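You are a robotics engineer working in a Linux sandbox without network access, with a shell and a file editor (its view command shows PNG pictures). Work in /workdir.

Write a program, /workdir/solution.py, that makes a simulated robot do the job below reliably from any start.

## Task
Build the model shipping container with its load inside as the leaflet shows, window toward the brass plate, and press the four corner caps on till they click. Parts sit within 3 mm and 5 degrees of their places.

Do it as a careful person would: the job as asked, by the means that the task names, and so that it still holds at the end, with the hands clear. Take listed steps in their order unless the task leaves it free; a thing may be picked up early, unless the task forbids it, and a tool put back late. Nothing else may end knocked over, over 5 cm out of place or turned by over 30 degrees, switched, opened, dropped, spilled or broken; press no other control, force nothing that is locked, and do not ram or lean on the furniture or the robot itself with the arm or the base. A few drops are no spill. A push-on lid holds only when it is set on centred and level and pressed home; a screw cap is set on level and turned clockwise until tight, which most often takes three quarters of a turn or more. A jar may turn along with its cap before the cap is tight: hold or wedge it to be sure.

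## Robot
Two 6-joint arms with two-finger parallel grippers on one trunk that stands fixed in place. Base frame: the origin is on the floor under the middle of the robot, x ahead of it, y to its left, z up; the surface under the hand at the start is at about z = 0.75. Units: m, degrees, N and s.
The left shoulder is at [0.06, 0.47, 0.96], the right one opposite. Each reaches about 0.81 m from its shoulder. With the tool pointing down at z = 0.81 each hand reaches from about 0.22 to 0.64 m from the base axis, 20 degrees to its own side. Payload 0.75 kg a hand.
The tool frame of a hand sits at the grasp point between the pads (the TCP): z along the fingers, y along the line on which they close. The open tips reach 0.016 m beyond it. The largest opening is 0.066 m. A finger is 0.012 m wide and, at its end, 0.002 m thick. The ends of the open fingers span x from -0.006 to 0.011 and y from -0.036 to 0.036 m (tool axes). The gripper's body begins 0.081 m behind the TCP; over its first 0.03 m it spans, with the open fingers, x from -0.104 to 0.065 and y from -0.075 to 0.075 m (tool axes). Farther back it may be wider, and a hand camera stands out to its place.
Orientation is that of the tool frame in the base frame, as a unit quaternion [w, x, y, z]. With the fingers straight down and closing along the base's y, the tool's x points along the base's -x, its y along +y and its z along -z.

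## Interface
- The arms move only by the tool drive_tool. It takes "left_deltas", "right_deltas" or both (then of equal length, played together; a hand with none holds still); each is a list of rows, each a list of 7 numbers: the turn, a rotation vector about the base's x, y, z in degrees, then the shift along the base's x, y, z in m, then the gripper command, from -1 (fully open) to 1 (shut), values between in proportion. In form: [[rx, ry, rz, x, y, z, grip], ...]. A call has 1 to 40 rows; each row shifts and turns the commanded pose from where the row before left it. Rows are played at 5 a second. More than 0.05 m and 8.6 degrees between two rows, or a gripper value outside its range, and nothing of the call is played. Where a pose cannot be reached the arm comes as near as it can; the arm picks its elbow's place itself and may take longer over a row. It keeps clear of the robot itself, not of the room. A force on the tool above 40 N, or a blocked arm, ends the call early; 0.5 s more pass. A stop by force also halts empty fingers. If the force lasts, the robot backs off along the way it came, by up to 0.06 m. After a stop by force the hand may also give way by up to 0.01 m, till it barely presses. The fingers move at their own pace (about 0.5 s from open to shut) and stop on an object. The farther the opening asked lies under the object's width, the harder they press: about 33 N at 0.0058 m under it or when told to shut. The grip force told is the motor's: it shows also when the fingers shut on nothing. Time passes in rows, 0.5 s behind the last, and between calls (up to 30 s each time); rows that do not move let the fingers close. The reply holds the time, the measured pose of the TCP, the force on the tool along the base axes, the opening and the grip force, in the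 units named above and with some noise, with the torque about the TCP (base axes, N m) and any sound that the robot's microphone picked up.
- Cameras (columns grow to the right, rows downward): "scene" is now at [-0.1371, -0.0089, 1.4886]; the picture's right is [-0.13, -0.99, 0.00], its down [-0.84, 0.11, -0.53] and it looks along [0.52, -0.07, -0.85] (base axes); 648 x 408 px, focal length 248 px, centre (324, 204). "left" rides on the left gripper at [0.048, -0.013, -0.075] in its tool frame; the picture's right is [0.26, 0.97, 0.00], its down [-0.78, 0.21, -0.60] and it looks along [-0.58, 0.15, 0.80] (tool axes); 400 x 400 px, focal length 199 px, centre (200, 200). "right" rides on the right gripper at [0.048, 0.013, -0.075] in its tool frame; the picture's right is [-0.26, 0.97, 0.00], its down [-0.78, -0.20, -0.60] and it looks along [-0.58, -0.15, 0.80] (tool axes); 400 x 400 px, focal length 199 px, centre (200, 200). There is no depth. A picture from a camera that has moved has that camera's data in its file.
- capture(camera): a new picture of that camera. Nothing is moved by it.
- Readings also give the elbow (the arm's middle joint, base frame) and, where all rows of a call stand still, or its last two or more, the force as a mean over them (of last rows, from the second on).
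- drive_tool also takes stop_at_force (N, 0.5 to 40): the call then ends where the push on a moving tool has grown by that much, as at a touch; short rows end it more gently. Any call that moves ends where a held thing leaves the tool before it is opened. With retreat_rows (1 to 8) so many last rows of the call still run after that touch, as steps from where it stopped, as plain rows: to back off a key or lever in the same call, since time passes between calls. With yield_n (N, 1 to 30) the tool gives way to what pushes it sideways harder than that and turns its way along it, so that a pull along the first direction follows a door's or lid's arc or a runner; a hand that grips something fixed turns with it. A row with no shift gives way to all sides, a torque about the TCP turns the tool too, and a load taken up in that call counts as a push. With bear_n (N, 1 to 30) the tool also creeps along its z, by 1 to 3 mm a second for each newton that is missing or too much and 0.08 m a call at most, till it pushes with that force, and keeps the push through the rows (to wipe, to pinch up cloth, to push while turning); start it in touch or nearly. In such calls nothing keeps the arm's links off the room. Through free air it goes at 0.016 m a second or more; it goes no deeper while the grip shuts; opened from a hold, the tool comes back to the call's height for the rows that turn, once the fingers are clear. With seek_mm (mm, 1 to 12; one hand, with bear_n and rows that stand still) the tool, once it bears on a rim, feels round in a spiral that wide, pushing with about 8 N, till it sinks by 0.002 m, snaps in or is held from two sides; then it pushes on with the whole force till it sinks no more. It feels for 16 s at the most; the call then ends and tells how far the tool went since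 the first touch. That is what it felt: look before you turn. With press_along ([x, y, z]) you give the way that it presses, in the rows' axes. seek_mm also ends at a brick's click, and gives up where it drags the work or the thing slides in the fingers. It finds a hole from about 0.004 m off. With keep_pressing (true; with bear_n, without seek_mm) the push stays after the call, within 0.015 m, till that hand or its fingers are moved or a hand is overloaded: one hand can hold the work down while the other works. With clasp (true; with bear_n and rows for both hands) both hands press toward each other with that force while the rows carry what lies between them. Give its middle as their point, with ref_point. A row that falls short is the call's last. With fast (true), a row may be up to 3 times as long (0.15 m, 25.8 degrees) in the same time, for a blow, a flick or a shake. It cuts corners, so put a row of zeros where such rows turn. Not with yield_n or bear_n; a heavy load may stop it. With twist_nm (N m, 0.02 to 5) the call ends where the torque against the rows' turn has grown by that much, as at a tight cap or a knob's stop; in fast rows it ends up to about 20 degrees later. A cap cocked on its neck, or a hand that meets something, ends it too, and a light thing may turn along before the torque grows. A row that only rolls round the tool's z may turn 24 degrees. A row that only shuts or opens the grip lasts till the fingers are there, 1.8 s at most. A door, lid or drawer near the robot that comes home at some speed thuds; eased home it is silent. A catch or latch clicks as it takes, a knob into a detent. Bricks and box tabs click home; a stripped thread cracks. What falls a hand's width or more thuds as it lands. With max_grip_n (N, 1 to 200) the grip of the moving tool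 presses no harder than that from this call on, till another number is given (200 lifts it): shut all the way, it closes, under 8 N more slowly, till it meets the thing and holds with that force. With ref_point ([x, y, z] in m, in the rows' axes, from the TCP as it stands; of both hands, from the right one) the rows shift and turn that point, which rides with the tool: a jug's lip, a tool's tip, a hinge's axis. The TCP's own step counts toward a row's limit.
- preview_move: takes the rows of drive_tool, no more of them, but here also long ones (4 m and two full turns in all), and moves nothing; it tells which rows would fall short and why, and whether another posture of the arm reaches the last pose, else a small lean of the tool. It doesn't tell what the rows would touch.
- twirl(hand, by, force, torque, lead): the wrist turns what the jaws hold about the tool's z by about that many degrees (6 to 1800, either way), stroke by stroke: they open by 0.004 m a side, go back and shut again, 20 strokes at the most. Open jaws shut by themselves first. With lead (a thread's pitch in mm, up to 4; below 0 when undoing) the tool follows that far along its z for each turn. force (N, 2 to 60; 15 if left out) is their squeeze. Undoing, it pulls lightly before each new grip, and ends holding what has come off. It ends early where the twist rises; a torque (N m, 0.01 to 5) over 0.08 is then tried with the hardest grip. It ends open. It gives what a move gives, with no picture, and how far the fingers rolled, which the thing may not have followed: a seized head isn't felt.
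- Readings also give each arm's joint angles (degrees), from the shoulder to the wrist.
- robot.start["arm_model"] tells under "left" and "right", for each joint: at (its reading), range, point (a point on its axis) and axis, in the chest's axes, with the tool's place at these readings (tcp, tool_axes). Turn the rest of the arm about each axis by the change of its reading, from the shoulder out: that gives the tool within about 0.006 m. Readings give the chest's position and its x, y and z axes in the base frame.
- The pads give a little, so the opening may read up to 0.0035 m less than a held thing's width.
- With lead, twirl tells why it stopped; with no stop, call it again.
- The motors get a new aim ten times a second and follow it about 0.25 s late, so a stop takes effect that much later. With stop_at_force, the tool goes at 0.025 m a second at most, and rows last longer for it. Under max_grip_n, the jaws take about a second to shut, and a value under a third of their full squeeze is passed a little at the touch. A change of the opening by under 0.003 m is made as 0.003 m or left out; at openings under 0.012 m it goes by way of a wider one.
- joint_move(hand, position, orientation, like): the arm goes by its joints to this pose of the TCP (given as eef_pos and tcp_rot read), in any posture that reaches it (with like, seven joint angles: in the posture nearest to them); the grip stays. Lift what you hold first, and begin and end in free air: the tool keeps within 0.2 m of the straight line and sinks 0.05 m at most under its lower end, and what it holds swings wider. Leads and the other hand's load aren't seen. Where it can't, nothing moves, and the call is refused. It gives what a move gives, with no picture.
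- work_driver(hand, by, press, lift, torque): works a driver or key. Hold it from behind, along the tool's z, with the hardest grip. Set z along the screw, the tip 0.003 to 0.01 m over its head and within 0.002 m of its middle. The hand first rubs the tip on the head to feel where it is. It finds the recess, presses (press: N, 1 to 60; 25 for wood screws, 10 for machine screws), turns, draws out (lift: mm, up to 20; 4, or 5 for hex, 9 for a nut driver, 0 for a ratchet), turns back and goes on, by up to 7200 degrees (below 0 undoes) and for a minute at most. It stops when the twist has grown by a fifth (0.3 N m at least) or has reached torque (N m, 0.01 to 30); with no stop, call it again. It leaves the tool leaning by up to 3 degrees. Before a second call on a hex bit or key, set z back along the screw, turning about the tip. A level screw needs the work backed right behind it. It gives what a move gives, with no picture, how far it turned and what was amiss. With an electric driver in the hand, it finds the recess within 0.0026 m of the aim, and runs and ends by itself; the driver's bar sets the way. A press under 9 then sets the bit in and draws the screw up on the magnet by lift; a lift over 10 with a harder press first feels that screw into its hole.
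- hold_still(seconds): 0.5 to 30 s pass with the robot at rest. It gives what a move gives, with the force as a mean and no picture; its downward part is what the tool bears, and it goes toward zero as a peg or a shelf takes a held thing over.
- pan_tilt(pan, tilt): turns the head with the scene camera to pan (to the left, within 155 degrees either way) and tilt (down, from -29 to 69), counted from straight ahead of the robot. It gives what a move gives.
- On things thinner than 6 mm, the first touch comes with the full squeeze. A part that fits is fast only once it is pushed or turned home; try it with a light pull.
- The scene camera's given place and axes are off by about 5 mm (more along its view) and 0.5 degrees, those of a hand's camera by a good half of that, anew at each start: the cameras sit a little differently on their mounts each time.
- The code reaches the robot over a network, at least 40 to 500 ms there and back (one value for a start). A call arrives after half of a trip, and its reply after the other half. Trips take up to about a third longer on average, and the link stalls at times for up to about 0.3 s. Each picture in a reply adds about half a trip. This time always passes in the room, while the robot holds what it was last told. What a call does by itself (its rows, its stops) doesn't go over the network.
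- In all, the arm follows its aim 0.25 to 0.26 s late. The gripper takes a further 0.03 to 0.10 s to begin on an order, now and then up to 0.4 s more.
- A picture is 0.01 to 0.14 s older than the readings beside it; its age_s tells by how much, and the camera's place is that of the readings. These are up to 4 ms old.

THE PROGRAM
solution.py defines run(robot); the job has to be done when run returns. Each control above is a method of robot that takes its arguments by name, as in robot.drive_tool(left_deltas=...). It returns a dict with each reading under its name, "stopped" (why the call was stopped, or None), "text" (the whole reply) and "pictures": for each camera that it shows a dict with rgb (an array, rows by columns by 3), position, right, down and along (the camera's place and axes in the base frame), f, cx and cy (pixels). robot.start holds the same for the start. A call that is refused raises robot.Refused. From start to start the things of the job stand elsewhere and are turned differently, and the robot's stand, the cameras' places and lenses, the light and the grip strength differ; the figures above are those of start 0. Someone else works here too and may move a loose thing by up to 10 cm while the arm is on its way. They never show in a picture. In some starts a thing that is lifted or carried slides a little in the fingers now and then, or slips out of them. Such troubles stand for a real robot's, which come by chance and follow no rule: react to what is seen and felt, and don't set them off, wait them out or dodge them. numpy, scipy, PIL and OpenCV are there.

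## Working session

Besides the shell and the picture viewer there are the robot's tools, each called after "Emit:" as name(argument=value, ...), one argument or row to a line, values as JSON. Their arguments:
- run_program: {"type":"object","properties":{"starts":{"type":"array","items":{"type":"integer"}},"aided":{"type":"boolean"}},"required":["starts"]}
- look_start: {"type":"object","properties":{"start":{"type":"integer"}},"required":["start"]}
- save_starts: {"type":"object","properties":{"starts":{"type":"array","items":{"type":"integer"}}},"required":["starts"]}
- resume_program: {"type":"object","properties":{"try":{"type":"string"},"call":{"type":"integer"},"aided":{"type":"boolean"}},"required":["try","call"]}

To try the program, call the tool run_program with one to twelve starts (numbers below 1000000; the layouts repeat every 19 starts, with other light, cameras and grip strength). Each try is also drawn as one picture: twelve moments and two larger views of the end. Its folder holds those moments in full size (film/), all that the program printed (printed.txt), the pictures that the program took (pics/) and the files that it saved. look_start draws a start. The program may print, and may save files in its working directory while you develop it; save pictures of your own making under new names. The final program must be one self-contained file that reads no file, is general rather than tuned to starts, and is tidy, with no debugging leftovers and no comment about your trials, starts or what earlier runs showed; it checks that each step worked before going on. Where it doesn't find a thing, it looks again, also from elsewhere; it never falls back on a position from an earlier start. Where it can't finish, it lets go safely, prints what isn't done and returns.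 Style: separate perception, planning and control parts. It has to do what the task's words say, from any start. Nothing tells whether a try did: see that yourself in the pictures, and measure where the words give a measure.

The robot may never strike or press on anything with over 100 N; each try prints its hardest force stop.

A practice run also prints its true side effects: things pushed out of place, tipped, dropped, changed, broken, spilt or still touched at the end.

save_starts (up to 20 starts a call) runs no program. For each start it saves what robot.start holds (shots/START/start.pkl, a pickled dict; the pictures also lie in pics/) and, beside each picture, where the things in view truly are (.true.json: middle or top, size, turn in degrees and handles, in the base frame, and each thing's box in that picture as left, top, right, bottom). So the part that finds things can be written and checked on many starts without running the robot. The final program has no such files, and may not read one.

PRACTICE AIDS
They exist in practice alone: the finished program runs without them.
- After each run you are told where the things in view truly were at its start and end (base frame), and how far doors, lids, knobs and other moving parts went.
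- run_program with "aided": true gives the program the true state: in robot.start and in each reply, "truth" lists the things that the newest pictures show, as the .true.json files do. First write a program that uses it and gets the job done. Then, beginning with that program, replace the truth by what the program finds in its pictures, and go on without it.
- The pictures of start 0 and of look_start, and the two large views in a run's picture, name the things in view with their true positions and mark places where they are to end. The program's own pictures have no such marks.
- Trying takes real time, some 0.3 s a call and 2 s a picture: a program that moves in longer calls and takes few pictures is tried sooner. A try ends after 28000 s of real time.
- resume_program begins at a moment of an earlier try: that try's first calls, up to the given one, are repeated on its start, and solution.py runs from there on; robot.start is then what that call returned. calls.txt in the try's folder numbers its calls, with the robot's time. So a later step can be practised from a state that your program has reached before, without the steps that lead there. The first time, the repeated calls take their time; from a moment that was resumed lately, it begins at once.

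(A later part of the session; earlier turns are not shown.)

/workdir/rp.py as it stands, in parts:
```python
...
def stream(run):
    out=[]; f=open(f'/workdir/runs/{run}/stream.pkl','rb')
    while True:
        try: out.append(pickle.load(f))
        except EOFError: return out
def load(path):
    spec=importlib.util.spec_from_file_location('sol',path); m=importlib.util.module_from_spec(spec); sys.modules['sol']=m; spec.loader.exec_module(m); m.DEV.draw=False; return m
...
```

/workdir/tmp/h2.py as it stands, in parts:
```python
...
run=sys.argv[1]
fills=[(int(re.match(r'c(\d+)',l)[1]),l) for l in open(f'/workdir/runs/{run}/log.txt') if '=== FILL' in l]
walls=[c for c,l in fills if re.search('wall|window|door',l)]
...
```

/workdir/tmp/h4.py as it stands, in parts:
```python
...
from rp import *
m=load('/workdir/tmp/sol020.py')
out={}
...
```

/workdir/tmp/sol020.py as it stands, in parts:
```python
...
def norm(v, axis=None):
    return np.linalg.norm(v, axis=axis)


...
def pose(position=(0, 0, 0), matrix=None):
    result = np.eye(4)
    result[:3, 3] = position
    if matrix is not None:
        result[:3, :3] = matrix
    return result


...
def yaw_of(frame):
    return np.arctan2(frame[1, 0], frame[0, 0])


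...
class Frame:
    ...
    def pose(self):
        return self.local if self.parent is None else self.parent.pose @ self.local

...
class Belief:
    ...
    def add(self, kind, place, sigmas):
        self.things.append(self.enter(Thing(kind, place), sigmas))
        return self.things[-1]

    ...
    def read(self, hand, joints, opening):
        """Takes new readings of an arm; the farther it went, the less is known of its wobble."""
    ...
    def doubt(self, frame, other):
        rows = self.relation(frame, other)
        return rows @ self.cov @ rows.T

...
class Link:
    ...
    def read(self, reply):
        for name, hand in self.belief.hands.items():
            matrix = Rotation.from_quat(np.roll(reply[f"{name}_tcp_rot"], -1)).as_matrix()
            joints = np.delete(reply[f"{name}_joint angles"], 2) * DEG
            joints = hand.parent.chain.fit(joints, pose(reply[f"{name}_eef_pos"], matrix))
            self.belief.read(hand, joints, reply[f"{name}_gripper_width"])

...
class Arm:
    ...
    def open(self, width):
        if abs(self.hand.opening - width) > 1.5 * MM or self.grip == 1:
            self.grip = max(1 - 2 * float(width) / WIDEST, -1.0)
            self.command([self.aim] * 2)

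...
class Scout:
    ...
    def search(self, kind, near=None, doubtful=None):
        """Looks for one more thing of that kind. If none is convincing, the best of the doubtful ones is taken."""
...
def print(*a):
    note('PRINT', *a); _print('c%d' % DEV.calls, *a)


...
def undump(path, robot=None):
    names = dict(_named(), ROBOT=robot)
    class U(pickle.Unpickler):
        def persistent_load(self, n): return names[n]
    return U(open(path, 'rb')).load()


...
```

```bash
cd /workdir && cat > tmp/h6.py <<'E'
"""true and believed post twist at the last watch before each wall's first dip"""
import sys,re,glob; sys.path.insert(0,'/workdir')
from rp import *
m=load('/workdir/tmp/sol020.py')
for run in sorted(glob.glob('/workdir/runs/020_*')):
    name=run.split('/')[-1]; S=stream(name); L=open(run+'/log.txt').read().splitlines()
    dips=[(int(l.split()[0][1:]),l) for l in L if re.search(r' dip (short|long|win|door)',l)]
    files=sorted(glob.glob(f'/workdir/tmp/w/{name}_*.pkl')); done=set()
    for c,l in dips:
        f=[f for f in files if int(f[-8:-4])<c][-1]
        if f in done: continue
        done.add(f); job,thing,eyes=m.undump(f); P=job.scout.plinth
        seat=[s for s in job.seats if s.kind is thing.kind][0]
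        out='%s c%d %-10s'%(name[-2:],c,thing.kind.name)
        for g in seat.guides:
            best=None; Pt=None
            for cc,ctl,kw,r,t in S:
                if cc>c: break
                for x in t or []:
                    if 'plinth' in x['name']: Pt=x
                for x in t or []:
                    if 'post' in x['name'] and np.linalg.norm(np.array(x['centre'][:2])-g.part.pose[:2,3])<.012 and x['centre'][2]<.83: best=(x['yaw']-Pt['yaw']+45)%90-45,cc
            out+='  true %3.0f (c%d) bel %5.1f sd %.1f off %s'%(*best,np.degrees(m.yaw_of(g.part.local)),np.degrees(np.sqrt(job.belief.doubt(g.part,P)[2,2])),((g.part.local-g.local)[:2,3]*1e3).round(1))
        s=[x for x in L if x.startswith('c%d '%(c-1)) and 'settled' in x] or [x for x in L if 'settled' in x and int(x.split()[0][1:])<c][-1:]
        print(out,re.sub(r' +',' ',s[-1].split('settled')[1]))
E
python3 tmp/h6.py
```

```text
31 c449 short wall  true   1 (c449) bel   0.1 sd 0.1 off [-0.1 -0.4]  true   0 (c449) bel   0.1 sd 0.4 off [ 0.  -0.1]  5 [ 0.294 -0.364 0.086 -0.042 0.312 0.174]
31 c490 long wall   true   0 (c490) bel   0.0 sd 0.3 off [ 0.  -0.1]  true   0 (c490) bel  -0.1 sd 0.4 off [-0.1  0.4]  2 [ 0.218 0.307 -0.084 -0.358 0.107 0.16 ]
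31 c521 window      true   1 (c521) bel   0.1 sd 0.1 off [-0.1 -0.4]  true   1 (c521) bel   0.7 sd 0.3 off [0.  0.4]  5 [ 0.159 0.137 -0.076 0.154 -0.004 -0.443]
31 c546 door        true   0 (c546) bel   0.7 sd 0.3 off [0.  0.4]  true   0 (c546) bel  -0.0 sd 0.3 off [-0.2  0.5]  2 [ 0.05 -0.052 -0.188 0.342 0.06 0.481]
33 c575 short wall  true   0 (c575) bel  -0.4 sd 0.2 off [0.5 0.4]  true   0 (c575) bel  -0.2 sd 0.3 off [ 0.4 -0.1]  5 [-0.039 0.011 -0.096 0.045 -0.106 -0.081]
33 c620 long wall   true   0 (c620) bel   0.0 sd 0.2 off [0.2 0.1]  true   0 (c620) bel  -0.5 sd 0.3 off [ 0.5 -0.4]  5 [-0.58 0.63 0.45 0.07 2.14 1.07]
34 c420 short wall  true   0 (c420) bel  -0.3 sd 0.3 off [0.1 0. ]  true   0 (c420) bel   0.0 sd 0.3 off [0.2 0.5]  1 [ 0.011 0.058 -0.043 -0.316 -0.004 -0.293]
34 c453 long wall   true   0 (c453) bel  -0.0 sd 0.2 off [0.2 0.4]  true   1 (c453) bel   0.3 sd 0.4 off [0.2 0.1]  4 [-0.12 -0.17 -0.04 0.26 -0.28 -0.85]
34 c492 window      true   0 (c492) bel  -0.3 sd 0.1 off [ 0.1 -0.1]  true   0 (c492) bel  -0.1 sd 0.2 off [-0.2 -0.1]  5 [ 0.15 0.19 0.08 0.27 -0.14 1.23]
34 c533 door        true   0 (c533) bel  -0.0 sd 0.2 off [-0.1 -0.1]  true   4 (c533) bel   0.2 sd 0.4 off [0.1 0.1]  1 [-0.052 0.302 -0.131 -0.318 0.253 -0.154]
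34 c554 door        true   1 (c554) bel   0.1 sd 0.2 off [-0.1 -0.1]  true   1 (c554) bel   0.2 sd 0.3 off [0.1 0.1]  2 [-0. 0.94 -0.08 0.29 0.29 0.39]
35 c480 short wall  true   1 (c480) bel   1.0 sd 0.3 off [0.3 0.1]  true   0 (c480) bel  -0.3 sd 0.3 off [0.4 0.1]  5 [-0.08 -0.85 -0.05 0.64 -0.1 1.27]
35 c524 long wall   true  -3 (c524) bel  -0.1 sd 0.2 off [0.3 0.1]  true   1 (c524) bel   0.6 sd 0.4 off [-0.2  0.2]  2 [-0.157 0.205 0.031 0.358 -0.144 0.091]
35 c554 window      true   0 (c554) bel   0.9 sd 0.2 off [0.4 0.1]  true   1 (c554) bel   0.6 sd 0.2 off [0.1 0.2]  5 [-0.088 0.079 -0.169 0.139 0.042 0.689]
35 c590 door        true   0 (c590) bel   0.4 sd 0.2 off [0.1 0.2]  true   1 (c590) bel   0.3 sd 0.2 off [-0.1  0.3]  2 [ 0.064 -0.06 -0.221 -0.088 -0.189 0.504]
36 c509 short wall  true   3 (c509) bel   0.4 sd 0.2 off [0.4 0.2]  true   0 (c509) bel  -0.2 sd 0.4 off [0.3 0.5]  5 [-0.285 0.051 -0.23 0.157 -0.52 0.222]
36 c547 long wall   true  -2 (c547) bel  -0.3 sd 0.3 off [0.2 0.5]  true   0 (c547) bel  -0.3 sd 0.5 off [-0.4 -0.1]  4 [ 0.092 0.193 0.031 -0.083 -0.26 0.103]
36 c574 window      true   0 (c574) bel   0.3 sd 0.1 off [0.2 0. ]  true   0 (c574) bel   0.5 sd 0.3 off [ 0.3 -0.3]  1 [ 0.009 -0.014 0.022 0.222 -0.182 -0.03 ]
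36 c608 door        true   0 (c608) bel   0.5 sd 0.3 off [ 0.3 -0.3]  true  -1 (c608) bel  -0.3 sd 0.4 off [-0.4 -0.1]  4 [0.318 0.076 0.064 0.069 0.224 0.677]
37 c562 short wall  true   1 (c562) bel   0.3 sd 0.1 off [0.2 0.2]  true  -2 (c562) bel  -0.3 sd 0.3 off [ 0.  -0.5]  3 [ 0.38 0.38 -0.05 -0.23 0.19 0.88]
37 c594 long wall   true  -8 (c594) bel  -0.6 sd 0.2 off [ 0.  -0.5]  true   1 (c594) bel   0.5 sd 0.4 off [0.4 0.2]  5 [ 0.22 -0.04 -0.01 0.81 0.02 -0.84]
37 c631 long wall   true   4 (c631) bel  -0.5 sd 0.2 off [ 0.1 -0.4]  true   0 (c631) bel   0.3 sd 0.4 off [0.5 0.3]  2 [-0.402 0.043 0.104 -0.14 -0.122 0.636]
37 c676 window      true   1 (c676) bel   0.5 sd 0.1 off [0.2 0.2]  true   1 (c676) bel   0.6 sd 0.2 off [-0.1  0. ]  5 [0.149 0.046 0.093 0.575 0.094 0.12 ]
37 c709 door        true   0 (c709) bel   0.6 sd 0.2 off [-0.1  0. ]  true  -1 (c709) bel   0.1 sd 0.3 off [0.4 0.3]  5 [ 0.09 0.34 -0.07 -0.07 -0.13 0.86]
38 c467 short wall  true   0 (c467) bel   0.4 sd 0.2 off [0.3 0.2]  true   1 (c467) bel  -0.1 sd 0.4 off [0.4 0. ]  4 [-0.15 0.8 0.16 0.08 -0.23 0.96]
38 c498 long wall   true   0 (c498) bel  -0.2 sd 0.3 off [0.3 0.1]  true   2 (c498) bel  -0.3 sd 0.4 off [-0.1  0.1]  5 [ 0.064 0.063 0.035 -0.048 0.304 -0.335]
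38 c533 window      true  -2 (c533) bel   0.3 sd 0.1 off [0.3 0.2]  true   0 (c533) bel   0.2 sd 0.3 off [0.  0.1]  5 [ 0.037 -0.191 0.158 0.464 -0.002 -0.668]
38 c575 door        true   0 (c575) bel   0.2 sd 0.3 off [-0.   0.1]  true   0 (c575) bel  -0.3 sd 0.4 off [0.1 0.2]  4 [-0.102 0.426 0.017 -0.239 -0.037 -0.493]
40 c455 short wall  true   0 (c455) bel  -0.8 sd 0.3 off [0.5 0. ]  true   0 (c455) bel  -0.4 sd 0.4 off [-0.1 -0.2]  3 [ 0.285 -0.437 -0.244 0.479 0.24 -0.199]
40 c496 long wall   true   0 (c496) bel  -0.2 sd 0.2 off [-0.2 -0.2]  true   1 (c496) bel  -0.9 sd 0.3 off [-0.1 -0.2]  4 [-0.41 -0.022 0.029 -0.494 -0.112 0.154]
40 c545 window      true   0 (c545) bel  -0.7 sd 0.2 off [ 0.3 -0. ]  true   0 (c545) bel   0.0 sd 0.3 off [0.7 0.1]  5 [-0.744 0.529 -0.09 0.074 -0.544 -0.569]
40 c597 door        true   0 (c597) bel   0.0 sd 0.2 off [0.6 0.1]  true  -1 (c597) bel  -0.7 sd 0.2 off [ 0.1 -0.2]  5 [-0.56 -0.92 -0.43 2.17 -3.17 8.1 ]
44 c541 short wall  true   7 (c541) bel  -0.0 sd 0.1 off [-0.3  0.4]  true   0 (c541) bel   0.3 sd 0.3 off [0.2 0.6]  5 [ 0.16 -1.04 -0. 0.16 0.22 0.1 ]
44 c586 long wall   true   0 (c586) bel   0.4 sd 0.2 off [0.2 0.6]  true   0 (c586) bel   0.0 sd 0.3 off [ 0.2 -0. ]  5 [-0.32 0.14 -0.06 0.44 0.07 -1.11]
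44 c613 window      true   0 (c613) bel  -0.0 sd 0.1 off [-0.2  0.3]  true   0 (c613) bel  -0.1 sd 0.3 off [0.2 0.1]  2 [ 0.094 0.216 0.078 -0.348 -0.057 0.284]
44 c655 door        true   1 (c655) bel  -0.1 sd 0.3 off [0.2 0.1]  true  -1 (c655) bel   0.1 sd 0.3 off [0.1 0.1]  4 [-0.156 0.207 0.015 -0.35 -0.058 0.434]
47 c502 short wall  true   0 (c502) bel   0.5 sd 0.2 off [-0.   0.3]  true  -1 (c502) bel  -0.3 sd 0.4 off [0.1 0.4]  1 [ 0.042 -0.054 0.087 -0.07 -0.101 -0.303]
47 c538 long wall   true  -2 (c538) bel  -0.5 sd 0.3 off [-0.1  0.4]  true   1 (c538) bel  -0.3 sd 0.6 off [ 0.  -0.4]  5 [0.22 0.23 0.12 0.51 0.03 1.11]
47 c567 window      true   4 (c567) bel   0.9 sd 0.1 off [0.  0.3]  true  -1 (c567) bel  -0.3 sd 0.3 off [0.1 0.5]  1 [ 0.134 -0.035 0.08 -0.237 0.027 -0.145]
47 c639 window      true   8 (c639) bel   1.0 sd 0.1 off [0.1 0.3]  true  -6 (c639) bel  -0.4 sd 0.2 off [0.1 0.5]  2 [ 0.067 -0.11 0.098 -0.098 0.182 0.456]
48 c456 short wall  true   0 (c456) bel  -0.1 sd 0.2 off [ 0.  -0.2]  true   0 (c456) bel  -0.0 sd 0.4 off [-0.3  0.1]  2 [-0.125 0.052 0.04 -0.076 0.165 0.53 ]
48 c501 long wall   true   0 (c501) bel  -0.0 sd 0.2 off [-0.3  0.1]  true   1 (c501) bel  -0.4 sd 0.4 off [-0.1  0.6]  5 [ 0.053 0.149 -0.074 -0.748 -0.263 0.69 ]
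48 c537 window      true   0 (c537) bel  -0.1 sd 0.1 off [-0.  -0.2]  true   1 (c537) bel  -0.4 sd 0.2 off [-0.5 -0.1]  2 [ 0.048 0.047 -0.076 -0.407 -0.036 -0.549]
48 c586 window      true  -1 (c586) bel  -0.2 sd 0.1 off [-0.1 -0.1]  true   0 (c586) bel  -0.4 sd 0.2 off [-0.4 -0. ]  3 [ 0.088 -0.168 0.069 0.399 -0.171 -0.133]
48 c627 door        true   0 (c627) bel  -0.4 sd 0.2 off [-0.4 -0. ]  true   0 (c627) bel  -0.2 sd 0.3 off [0.  0.5]  5 [ 0.088 0.249 -0.124 0.348 0.625 0.493]
48 c639 door        true   0 (c639) bel  -0.4 sd 0.2 off [-0.4 -0. ]  true   1 (c639) bel  -0.2 sd 0.3 off [0.  0.4]  4 [-0.129 0.718 -0.052 -0.34 -0.222 0.653]
51 c532 short wall  true  -1 (c532) bel   0.0 sd 0.2 off [-0.1  0.4]  true   0 (c532) bel  -0.3 sd 0.4 off [-0.5 -0.1]  3 [-0.188 -0.362 -0.07 0.415 -0.208 -0.338]
51 c577 long wall   true  -1 (c577) bel  -0.3 sd 0.2 off [-0.2  0. ]  true   4 (c577) bel  -0.3 sd 0.4 off [0.2 0.1]  5 [-0.41 0.62 -0.24 0.92 -0.21 -1.58]
51 c624 window      true  -1 (c624) bel  -0.1 sd 0.1 off [-0.   0.2]  true   0 (c624) bel   0.4 sd 0.3 off [0.1 0.2]  5 [ 0.38 0. 0.01 -0.05 1.21 -0.23]
51 c665 window      true   8 (c665) bel  -0.1 sd 0.1 off [-0.   0.2]  true  -2 (c665) bel   0.2 sd 0.3 off [0.  0.1]  5 [-0.024 -0.187 0.133 0.698 0.063 0.212]
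51 c717 door        true   0 (c717) bel  -0.0 sd 0.2 off [-0.   0.1]  true   0 (c717) bel   0.9 sd 0.2 off [0.1 0. ]  5 [-0.086 0.382 0.109 -0.665 -0.198 0.542]
```

```bash
cd /workdir && wc -l src/* && cat build.sh
```

```text
   125 src/00_head.py
   167 src/10_shape.py
    81 src/20_kit.py
    95 src/30_arm.py
   241 src/40_belief.py
   227 src/50_picture.py
   112 src/55_search.py
   153 src/60_sight.py
   230 src/65_find.py
   172 src/70_space.py
   220 src/75_grasp.py
   207 src/78_slide.py
   220 src/80_move.py
   326 src/85_scout.py
   324 src/90_fit.py
   157 src/95_job.py
  3057 total
#!/bin/bash
# build.sh        -> lib.py (for offline work);  build.sh dev -> solution.py with recorder;  build.sh final -> clean solution.py
cd /workdir; cat src/[0-9]*.py > lib.py
if [ "$1" = dev ]; then cat lib.py dev_tail.py > solution.py; fi
if [ "$1" = final ]; then cp lib.py solution.py; fi
```

```bash
cd /workdir && cat src/90_fit.py
```

```text
# ======================================================================================
# Control: taking parts and setting them in
# ======================================================================================

class Fitter:
    """Carries out the moves that the planners chose, and checks each."""

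    HOVER = 2.5 * MM
    DIP = 4.5 * MM
    DIPS = 7
    NO_FORCE = np.zeros(3)

    def __init__(self, scout, planner):
        self.scout, self.planner, self.origin = scout, planner, None
        self.link, self.belief, self.arms = scout.link, scout.belief, scout.arms

    def approach(self, touch, place, height, opening):
        """Brings the open hand that high above a grip."""
        arm, tool = self.arms[touch.hand], touch.tool(place)
        if any(map(self.belief.held, self.arms)):
            raise Trouble("a hand is not free")
        self.scout.clear(self.belief.other(touch.hand))
        arm.open(min(opening, touch.hand.opening + 1 * MM))
        arm.travel(touch.hand.joints_for(shifted(tool, way_up(tool) * height)))
        arm.open(opening)

    def grasp(self, touch, place, kind):
        """Goes down around what stands at that place and shuts the fingers on it."""
        arm, tool = self.arms[touch.hand], touch.tool(place)
        up = way_up(tool)
        arm.open(touch.opening)
        height = (touch.hand.pose - tool)[:3, 3] @ up
        arm.settle(shifted(tool, up * height), np.eye(4), spread(2, 2, 2, 4), 2)
        try:
            arm.straight(shifted(tool, up * 4 * MM), 9 * MM)
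            if (touch.hand.pose - tool)[:3, 3] @ up > 9 * MM:
                raise Trouble(f"the fingers do not pass the {kind.name}")
            arm.settle(tool @ pose(PADS), pose(PADS), spread(1.2, 1.2, 1, 1.1), 3)
            arm.shut(kind.squeeze)
            note("shut", touch.hand.opening / MM)
            if not arm.holds(touch.grip.width):
                raise Trouble(f"the fingers missed the {kind.name}")
        except Trouble:
            self.withdraw(touch.hand, touch.opening, height)
            raise

    def withdraw(self, hand, opening, height):
        self.arms[hand].open(opening)
        self.arms[hand].rise(way_up(hand.pose) * height)

    def pull(self, touch, rod, course):
        """Slides the plinth by one of its rods."""
        hand, plinth, foot = touch.hand, self.scout.plinth, pose((rod.real, rod.imag, 0))
        self.approach(touch, course[0], touch.station.lift, touch.opening)
        self.scout.track_plinth(self.scout.snap(hand))
        self.grasp(touch, plinth.pose @ foot, ROD)
        start = hand.pose
        try:
            self.arms[hand].drag([touch.tool(place) @ inverse(touch.tool(course[0])) @ start for place in course])
        finally:
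            shift = (hand.pose - start)[:3, 3] * (1, 1, 0)
            nearest = min(course, key=lambda place: norm((place - course[0])[:3, 3] - shift))
            place = pose(course[0][:3, 3] + shift, nearest[:3, :3])
            self.belief.put(plinth, None, place @ inverse(foot), spread(0.03, 0.1, 0.1, 0.3))
            self.belief.loosen(plinth, spread(0, 7, 3, 0), place)
            self.withdraw(hand, touch.opening, touch.station.lift)

    def take(self, thing, touch, leave):
        """Picks a part up. False if it is not where it was, so that the grip has to be planned anew."""
        hand, before = touch.hand, thing.pose
        self.approach(touch, before, Planner.CLEAR, WIDEST if thing.kind in WALLS else touch.opening)
        if not self.scout.confirm(thing, hand):
            return False
        change = twist_between(touch.tool(before), touch.tool(thing.pose))
        if norm(change[3:]) > 5 * MM or norm(change[:3]) > 7 * DEG:
            return False
        thing.sure, self.origin = False, Station(thing.pose, thing.kind.turns, touch.station.depth)
        self.grasp(touch, thing.pose, thing.kind)
        self.attach(thing, touch, leave)
        self.link.clicked = False
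        self.arms[hand].rise(Z * touch.station.lift)
        return True

    def attach(self, thing, touch, leave):
        """The fingers have centred and squared the part. Its frame is turned to that of where it is to go."""
        hand, grip = touch.hand, touch.grip
        held = inverse(hand.pose) @ thing.pose @ touch.turn @ grip.frame
        held = pose(held[:3, 3] * (1, 0, 1), turn_onto(held[:3, 1], Y) @ held[:3, :3])
        self.belief.put(thing, hand, hand.pose @ held @ inverse(leave.turn @ grip.frame), np.zeros(6))
        self.belief.loosen(thing, 1.5 * CREEP, hand.pose @ pose(PADS))
        thing.width = grip.width

    def holds(self, thing):
        return isinstance(thing.parent, Hand) and self.arms[thing.parent].holds(thing.width)

    def check_hold(self, thing):
        if not self.holds(thing):
            raise Trouble(f"the {thing.kind.name} has slipped out")

    @staticmethod
    def height(thing, station):
        return (thing.pose - station.place)[2, 3]

    def deliver(self, thing, station, opening):
        """Sets a held part down, at a second go if need be. Gives the hands that are there to see it."""
        try:
            return self.set_down(thing, station, opening)
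        except Trouble as trouble:
            if not self.holds(thing):
                raise
            print(f"Trying again, as {trouble}.")
            self.arms[thing.parent].park()
            self.scout.locate_plinth(thing.parent)
            return self.set_down(thing, station, opening)

    def set_down(self, thing, station, opening):
        """Carries a held part to a station, sets it in and lets go."""
        hand, arm = thing.parent, self.arms[thing.parent]
        eyes = self.line_up(thing, station)
        try:
            if station.depth:
                self.engage(thing, station, eyes)
            if station.depth > 20 * MM:
                eyes = [hand]
                with contextlib.suppress(Trouble):
                    self.scout.clear(self.belief.other(hand))
            if thing.kind is CAP and isinstance(station, Seat):
                self.press(thing, station)
            else:
                self.lower(thing, station)
                self.centre(thing, station)
        except Trouble:
            arm.rise(Z * (station.lift - self.height(thing, station)))
            raise
        self.let_go(thing, station, opening)
        return eyes

    def let_go(self, thing, station, opening):
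        """Opens the fingers. The part drops the rest of the way, and one that is askew tips level."""
        hand, height, seated = thing.parent, self.height(thing, station), isinstance(station, Seat)
        self.arms[hand].open(opening)
        place, sigmas = shifted(thing.pose, -Z * height), spread(1.2, 1.5, 0.8, 0.8)
        thing.sure = not seated and np.abs(station.place[2, :3]).max() > 0.999
        if seated:
            place = flat_pose(*thing.middle[:2], place[2, 3], yaw_of(place))
            sigmas = spread(0.3, min(0.4 * MM / thing.shape.high[0] / DEG, 1.5), 0.5, 0.3 + max(height / MM - 2.5, 0))
        elif not thing.sure:
            floor = ground(self.belief, thing.middle[None], thing)[0]
            place = shifted(thing.kind.resting(levelled(place)), np.r_[thing.middle[:2], floor])
        self.belief.put(thing, station.plinth if seated else None, place, sigmas)
        self.withdraw(hand, opening, Planner.CLEAR)

    def line_up(self, thing, station):
        """Carries a held part to above a station and measures it there. Gives the hands that see it."""
        hand = thing.parent
        for _ in range(3):
            self.check_hold(thing)
            turn_about = self.planner.best_turn(thing, station)
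            if turn_about is None:
                break
            self.belief.reframe(thing, inverse(turn_about))
            self.scout.clear(self.belief.other(hand))
            self.arms[hand].travel(hand.joints_for(shifted(station.place, Z * station.lift) @ inverse(thing.local)))
            self.check_hold(thing)
            eyes = self.scout.post_lookout(thing)
            self.scout.watch(thing, eyes)
            error = twist_between(thing.pose, shifted(station.place, Z * station.lift))
            note("lined up", thing.kind.name, len(eyes), error / spread(1, 1, 1, 1))
            if norm(error[:3]) < 5 * DEG and norm(error[3:]) < 10 * MM:
                return eyes
        raise Trouble(f"the {thing.kind.name} sits badly in the fingers")

    def hover(self, thing, mouth):
        """The pose just above the mouth from which a swing of the shoulder brings the part into it."""
        hand = thing.parent
        above = np.clip((thing.pose - mouth)[2, 3], self.HOVER - 0.5 * MM, self.HOVER + 0.5 * MM)
        joints = self.arms[hand].swung(hand.joints_for(mouth @ inverse(thing.local)), thing.local, -above)
        return hand.pose_at(joints) @ thing.local

    @staticmethod
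    def tolerances(thing, station):
        half = thing.shape.high[:2]
        return np.r_[np.minimum(0.9 * MM / half[::-1], 1 * DEG), min(0.3 * station.play[1] / half[0], 1 * DEG),
                     0.45 * station.play, 1 * MM]

    def aim_at(self, thing, station, aim, eyes):
        """Holds a part just above a station's mouth, but for the twist given as the aim."""
        tolerances = self.tolerances(thing, station)
        for look in range(3):
            goal = self.hover(thing, nudge(station.mouth, aim))
            error = twist_between(thing.pose, goal)
            if look and (np.abs(error) < 1.3 * tolerances).all():
                break
            if look and norm(error[:3]) > 6 * DEG:
                raise Trouble(f"the {thing.kind.name} has slid in the fingers")
            self.arms[thing.parent].settle(goal, thing.local, tolerances, 6)
            self.check_hold(thing)
            if look < 2:
                self.scout.watch(thing, eyes)

    def engage(self, thing, station, eyes):
        """Brings a held part into the mouth of a station: aim, dip, and after a miss aim anew."""
        hand, misses = thing.parent, []
        for _ in range(self.DIPS):
            doubt = self.belief.doubt(thing, self.scout.plinth)
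            self.aim_at(thing, station, next_aim(thing.kind, station.play, misses, doubt), eyes)
            if self.dips_in(thing, station.mouth):
                return
            misses.append(twist_between(station.mouth, thing.pose))
            note("miss", thing.kind.name, len(misses))
            self.arms[hand].swing(thing.local, misses[-1][5] - self.HOVER - 1.5 * MM)
            self.belief.loosen(thing, CREEP, hand.pose @ pose(PADS))
        raise Trouble(f"the {thing.kind.name} does not go in")

    def dips_in(self, thing, mouth):
        """Whether a held part sinks into the mouth below it, at a light push or else a firmer one."""
        for depth in self.DIP, 1.5 * self.DIP:
            self.arms[thing.parent].swing(thing.local, (thing.pose - mouth)[2, 3] + depth, self.NO_FORCE)
            note("dip", thing.kind.name, twist_between(mouth, thing.pose) / spread(1, 1, 1, 1))
            if (thing.pose - mouth)[2, 3] < -2.2 * MM:
                return True
        return False

    def lower(self, thing, station):
        """Goes down till the part rests, or in a recess nearly does, with more force where it binds.

        One that sticks when it is well in may yet fall home once it is let go.
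        """
        arm, force, floor = self.arms[thing.parent], 0, 0.8 * MM if station.depth else -1.5 * MM
        while force <= 12 and self.height(thing, station) > floor + 1.3 * MM:
            before = self.height(thing, station)
            goal = before - 35 * MM if before > 40 * MM else floor
            arm.straight(shifted(station.home, Z * goal) @ inverse(thing.local), 6 * MM, -Z * force)
            note("lower", thing.kind.name, force, twist_between(station.home, thing.pose) / spread(1, 1, 1, 1))
            self.check_hold(thing)
            if not station.depth:
                return
            if self.height(thing, station) > goal + (5 * MM if goal > floor else 0):
                force += 4
        if self.height(thing, station) > max(3 * MM, station.depth / 2):
            raise Trouble(f"the {thing.kind.name} is stuck")

    def centre(self, thing, station):
        """Brings a part that is all but down into the middle of its play."""
        if isinstance(station, Seat) and thing.kind not in (POST, ROOF):
            if thing.kind in WALLS:
                self.scout.track_plinth(self.scout.snap(thing.parent))
            middle, goal = pose(thing.shape.middle), shifted(station.home, Z * max(self.height(thing, station), 1 * MM))
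            self.arms[thing.parent].settle(goal @ middle, thing.local @ middle, 1.3 * self.tolerances(thing, station), 4,
                                           self.NO_FORCE)

    def square(self, seat):
        """Pushes a post flat against its rod with one finger, till a look shows that it is not twisted."""
        for _ in range(3):
            touch = self.planner.prod(seat)
            hand, arm, end = touch.hand, self.arms[touch.hand], touch.grip.end
            self.approach(touch, seat.home, Planner.CLEAR, Prod.OPENING)
            self.scout.track_plinth(self.scout.snap(hand))
            tool, inward = touch.tool(seat.home), -(seat.home @ touch.turn)[:3, 1]
            arm.straight(tool, 9 * MM)
            arm.settle(tool @ end, end, spread(2, 1.5, 0.8, 2), 3)
            for depth, force in (1 * MM, 0), (2 * MM, 2.5), (-Prod.GAP, 0):
                arm.straight(shifted(tool, inward * (Prod.GAP + depth)), 3 * MM, inward * force)
                note("prod", force, twist_between(seat.home @ touch.turn @ touch.grip.frame, hand.pose @ end)[3:] / MM)
            self.withdraw(hand, Prod.OPENING, Planner.CLEAR)
            self.belief.put(seat.part, seat.plinth, seat.home, spread(0.2, 3, 0.5, 0.2))
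            if self.scout.twist_of(seat.part) < 3.5 * DEG:
                return
        raise Trouble("a post stays twisted")

    def press(self, cap, seat):
        """Pushes a held cap down its rod, harder and harder, till it clicks."""
        for force in 0, 6, 11, 16, 21, 26:
            goal = max(self.height(cap, seat) - (2 if force else 8) * MM, -2 * MM)
            self.arms[cap.parent].straight(shifted(seat.place, Z * goal) @ inverse(cap.local), 4 * MM, -Z * force)
            note("press", force, twist_between(seat.place, cap.pose) / spread(1, 1, 1, 1), self.link.clicked)
            if self.link.clicked:
                return
            self.check_hold(cap)
            if self.height(cap, seat) < -3 * MM:
                break
        raise Trouble("the cap does not click")

    def verify(self, thing, seat, eyes):
        """Looks whether a part sits in its seat: first by the cameras of those hands, then from elsewhere."""
        traces = [self.scout.track_plinth(self.scout.snap(hand)).get(thing) for hand in eyes]
        if share_fitting(traces)[0] < Sight.CLEAR or not seat.takes(thing):
            if self.scout.study(thing) < Sight.GOOD or not seat.takes(thing):
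                raise Trouble(f"the {thing.kind.name} does not sit right")
        self.accept(thing, seat)

    def accept(self, thing, seat):
        """Makes a part one of the model."""
        if thing.parent is None:
            self.belief.put(thing, seat.plinth, thing.pose, spread(0.5, 0.5, 0.5, 0.5))
        seat.part, thing.sure, thing.missed, self.link.clicked = thing, True, 0, False
        self.belief.pin(thing, pose(np.r_[thing.pose[:2, 3], seat.place[2, 3]], rot(Z * yaw_of(thing.pose))),
                        spread(0.3, 1000, 1000, 0.3), seat.plinth)

    def put_away(self, thing):
        """Puts a held part down on a free spot; a wall goes back into its rack if it can."""
        stations = itertools.chain([self.origin] * (thing.kind in WALLS), self.planner.anywhere(thing))
        within_reach = (station for station in stations if self.planner.best_turn(thing, station) is not None)
        for station in itertools.islice(within_reach, 4):
            with contextlib.suppress(Trouble):
                self.deliver(thing, station, min(thing.width + 8 * MM, WIDEST))
            if not self.holds(thing):
                return

    def free_hands(self):
        """Puts down what the hands still hold. Gives the kind and the last place of each part that they lost."""
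        lost = []
        for hand in self.arms:
            thing = self.belief.held(hand)
            if thing and self.holds(thing):
                self.put_away(thing)
            if thing and thing.parent is hand and not self.holds(thing):
                lost.append((thing.kind, thing.middle))
                self.belief.remove(thing)
                with contextlib.suppress(Trouble):
                    self.withdraw(hand, min(thing.width + 6 * MM, WIDEST), Planner.CLEAR)
        return lost
```

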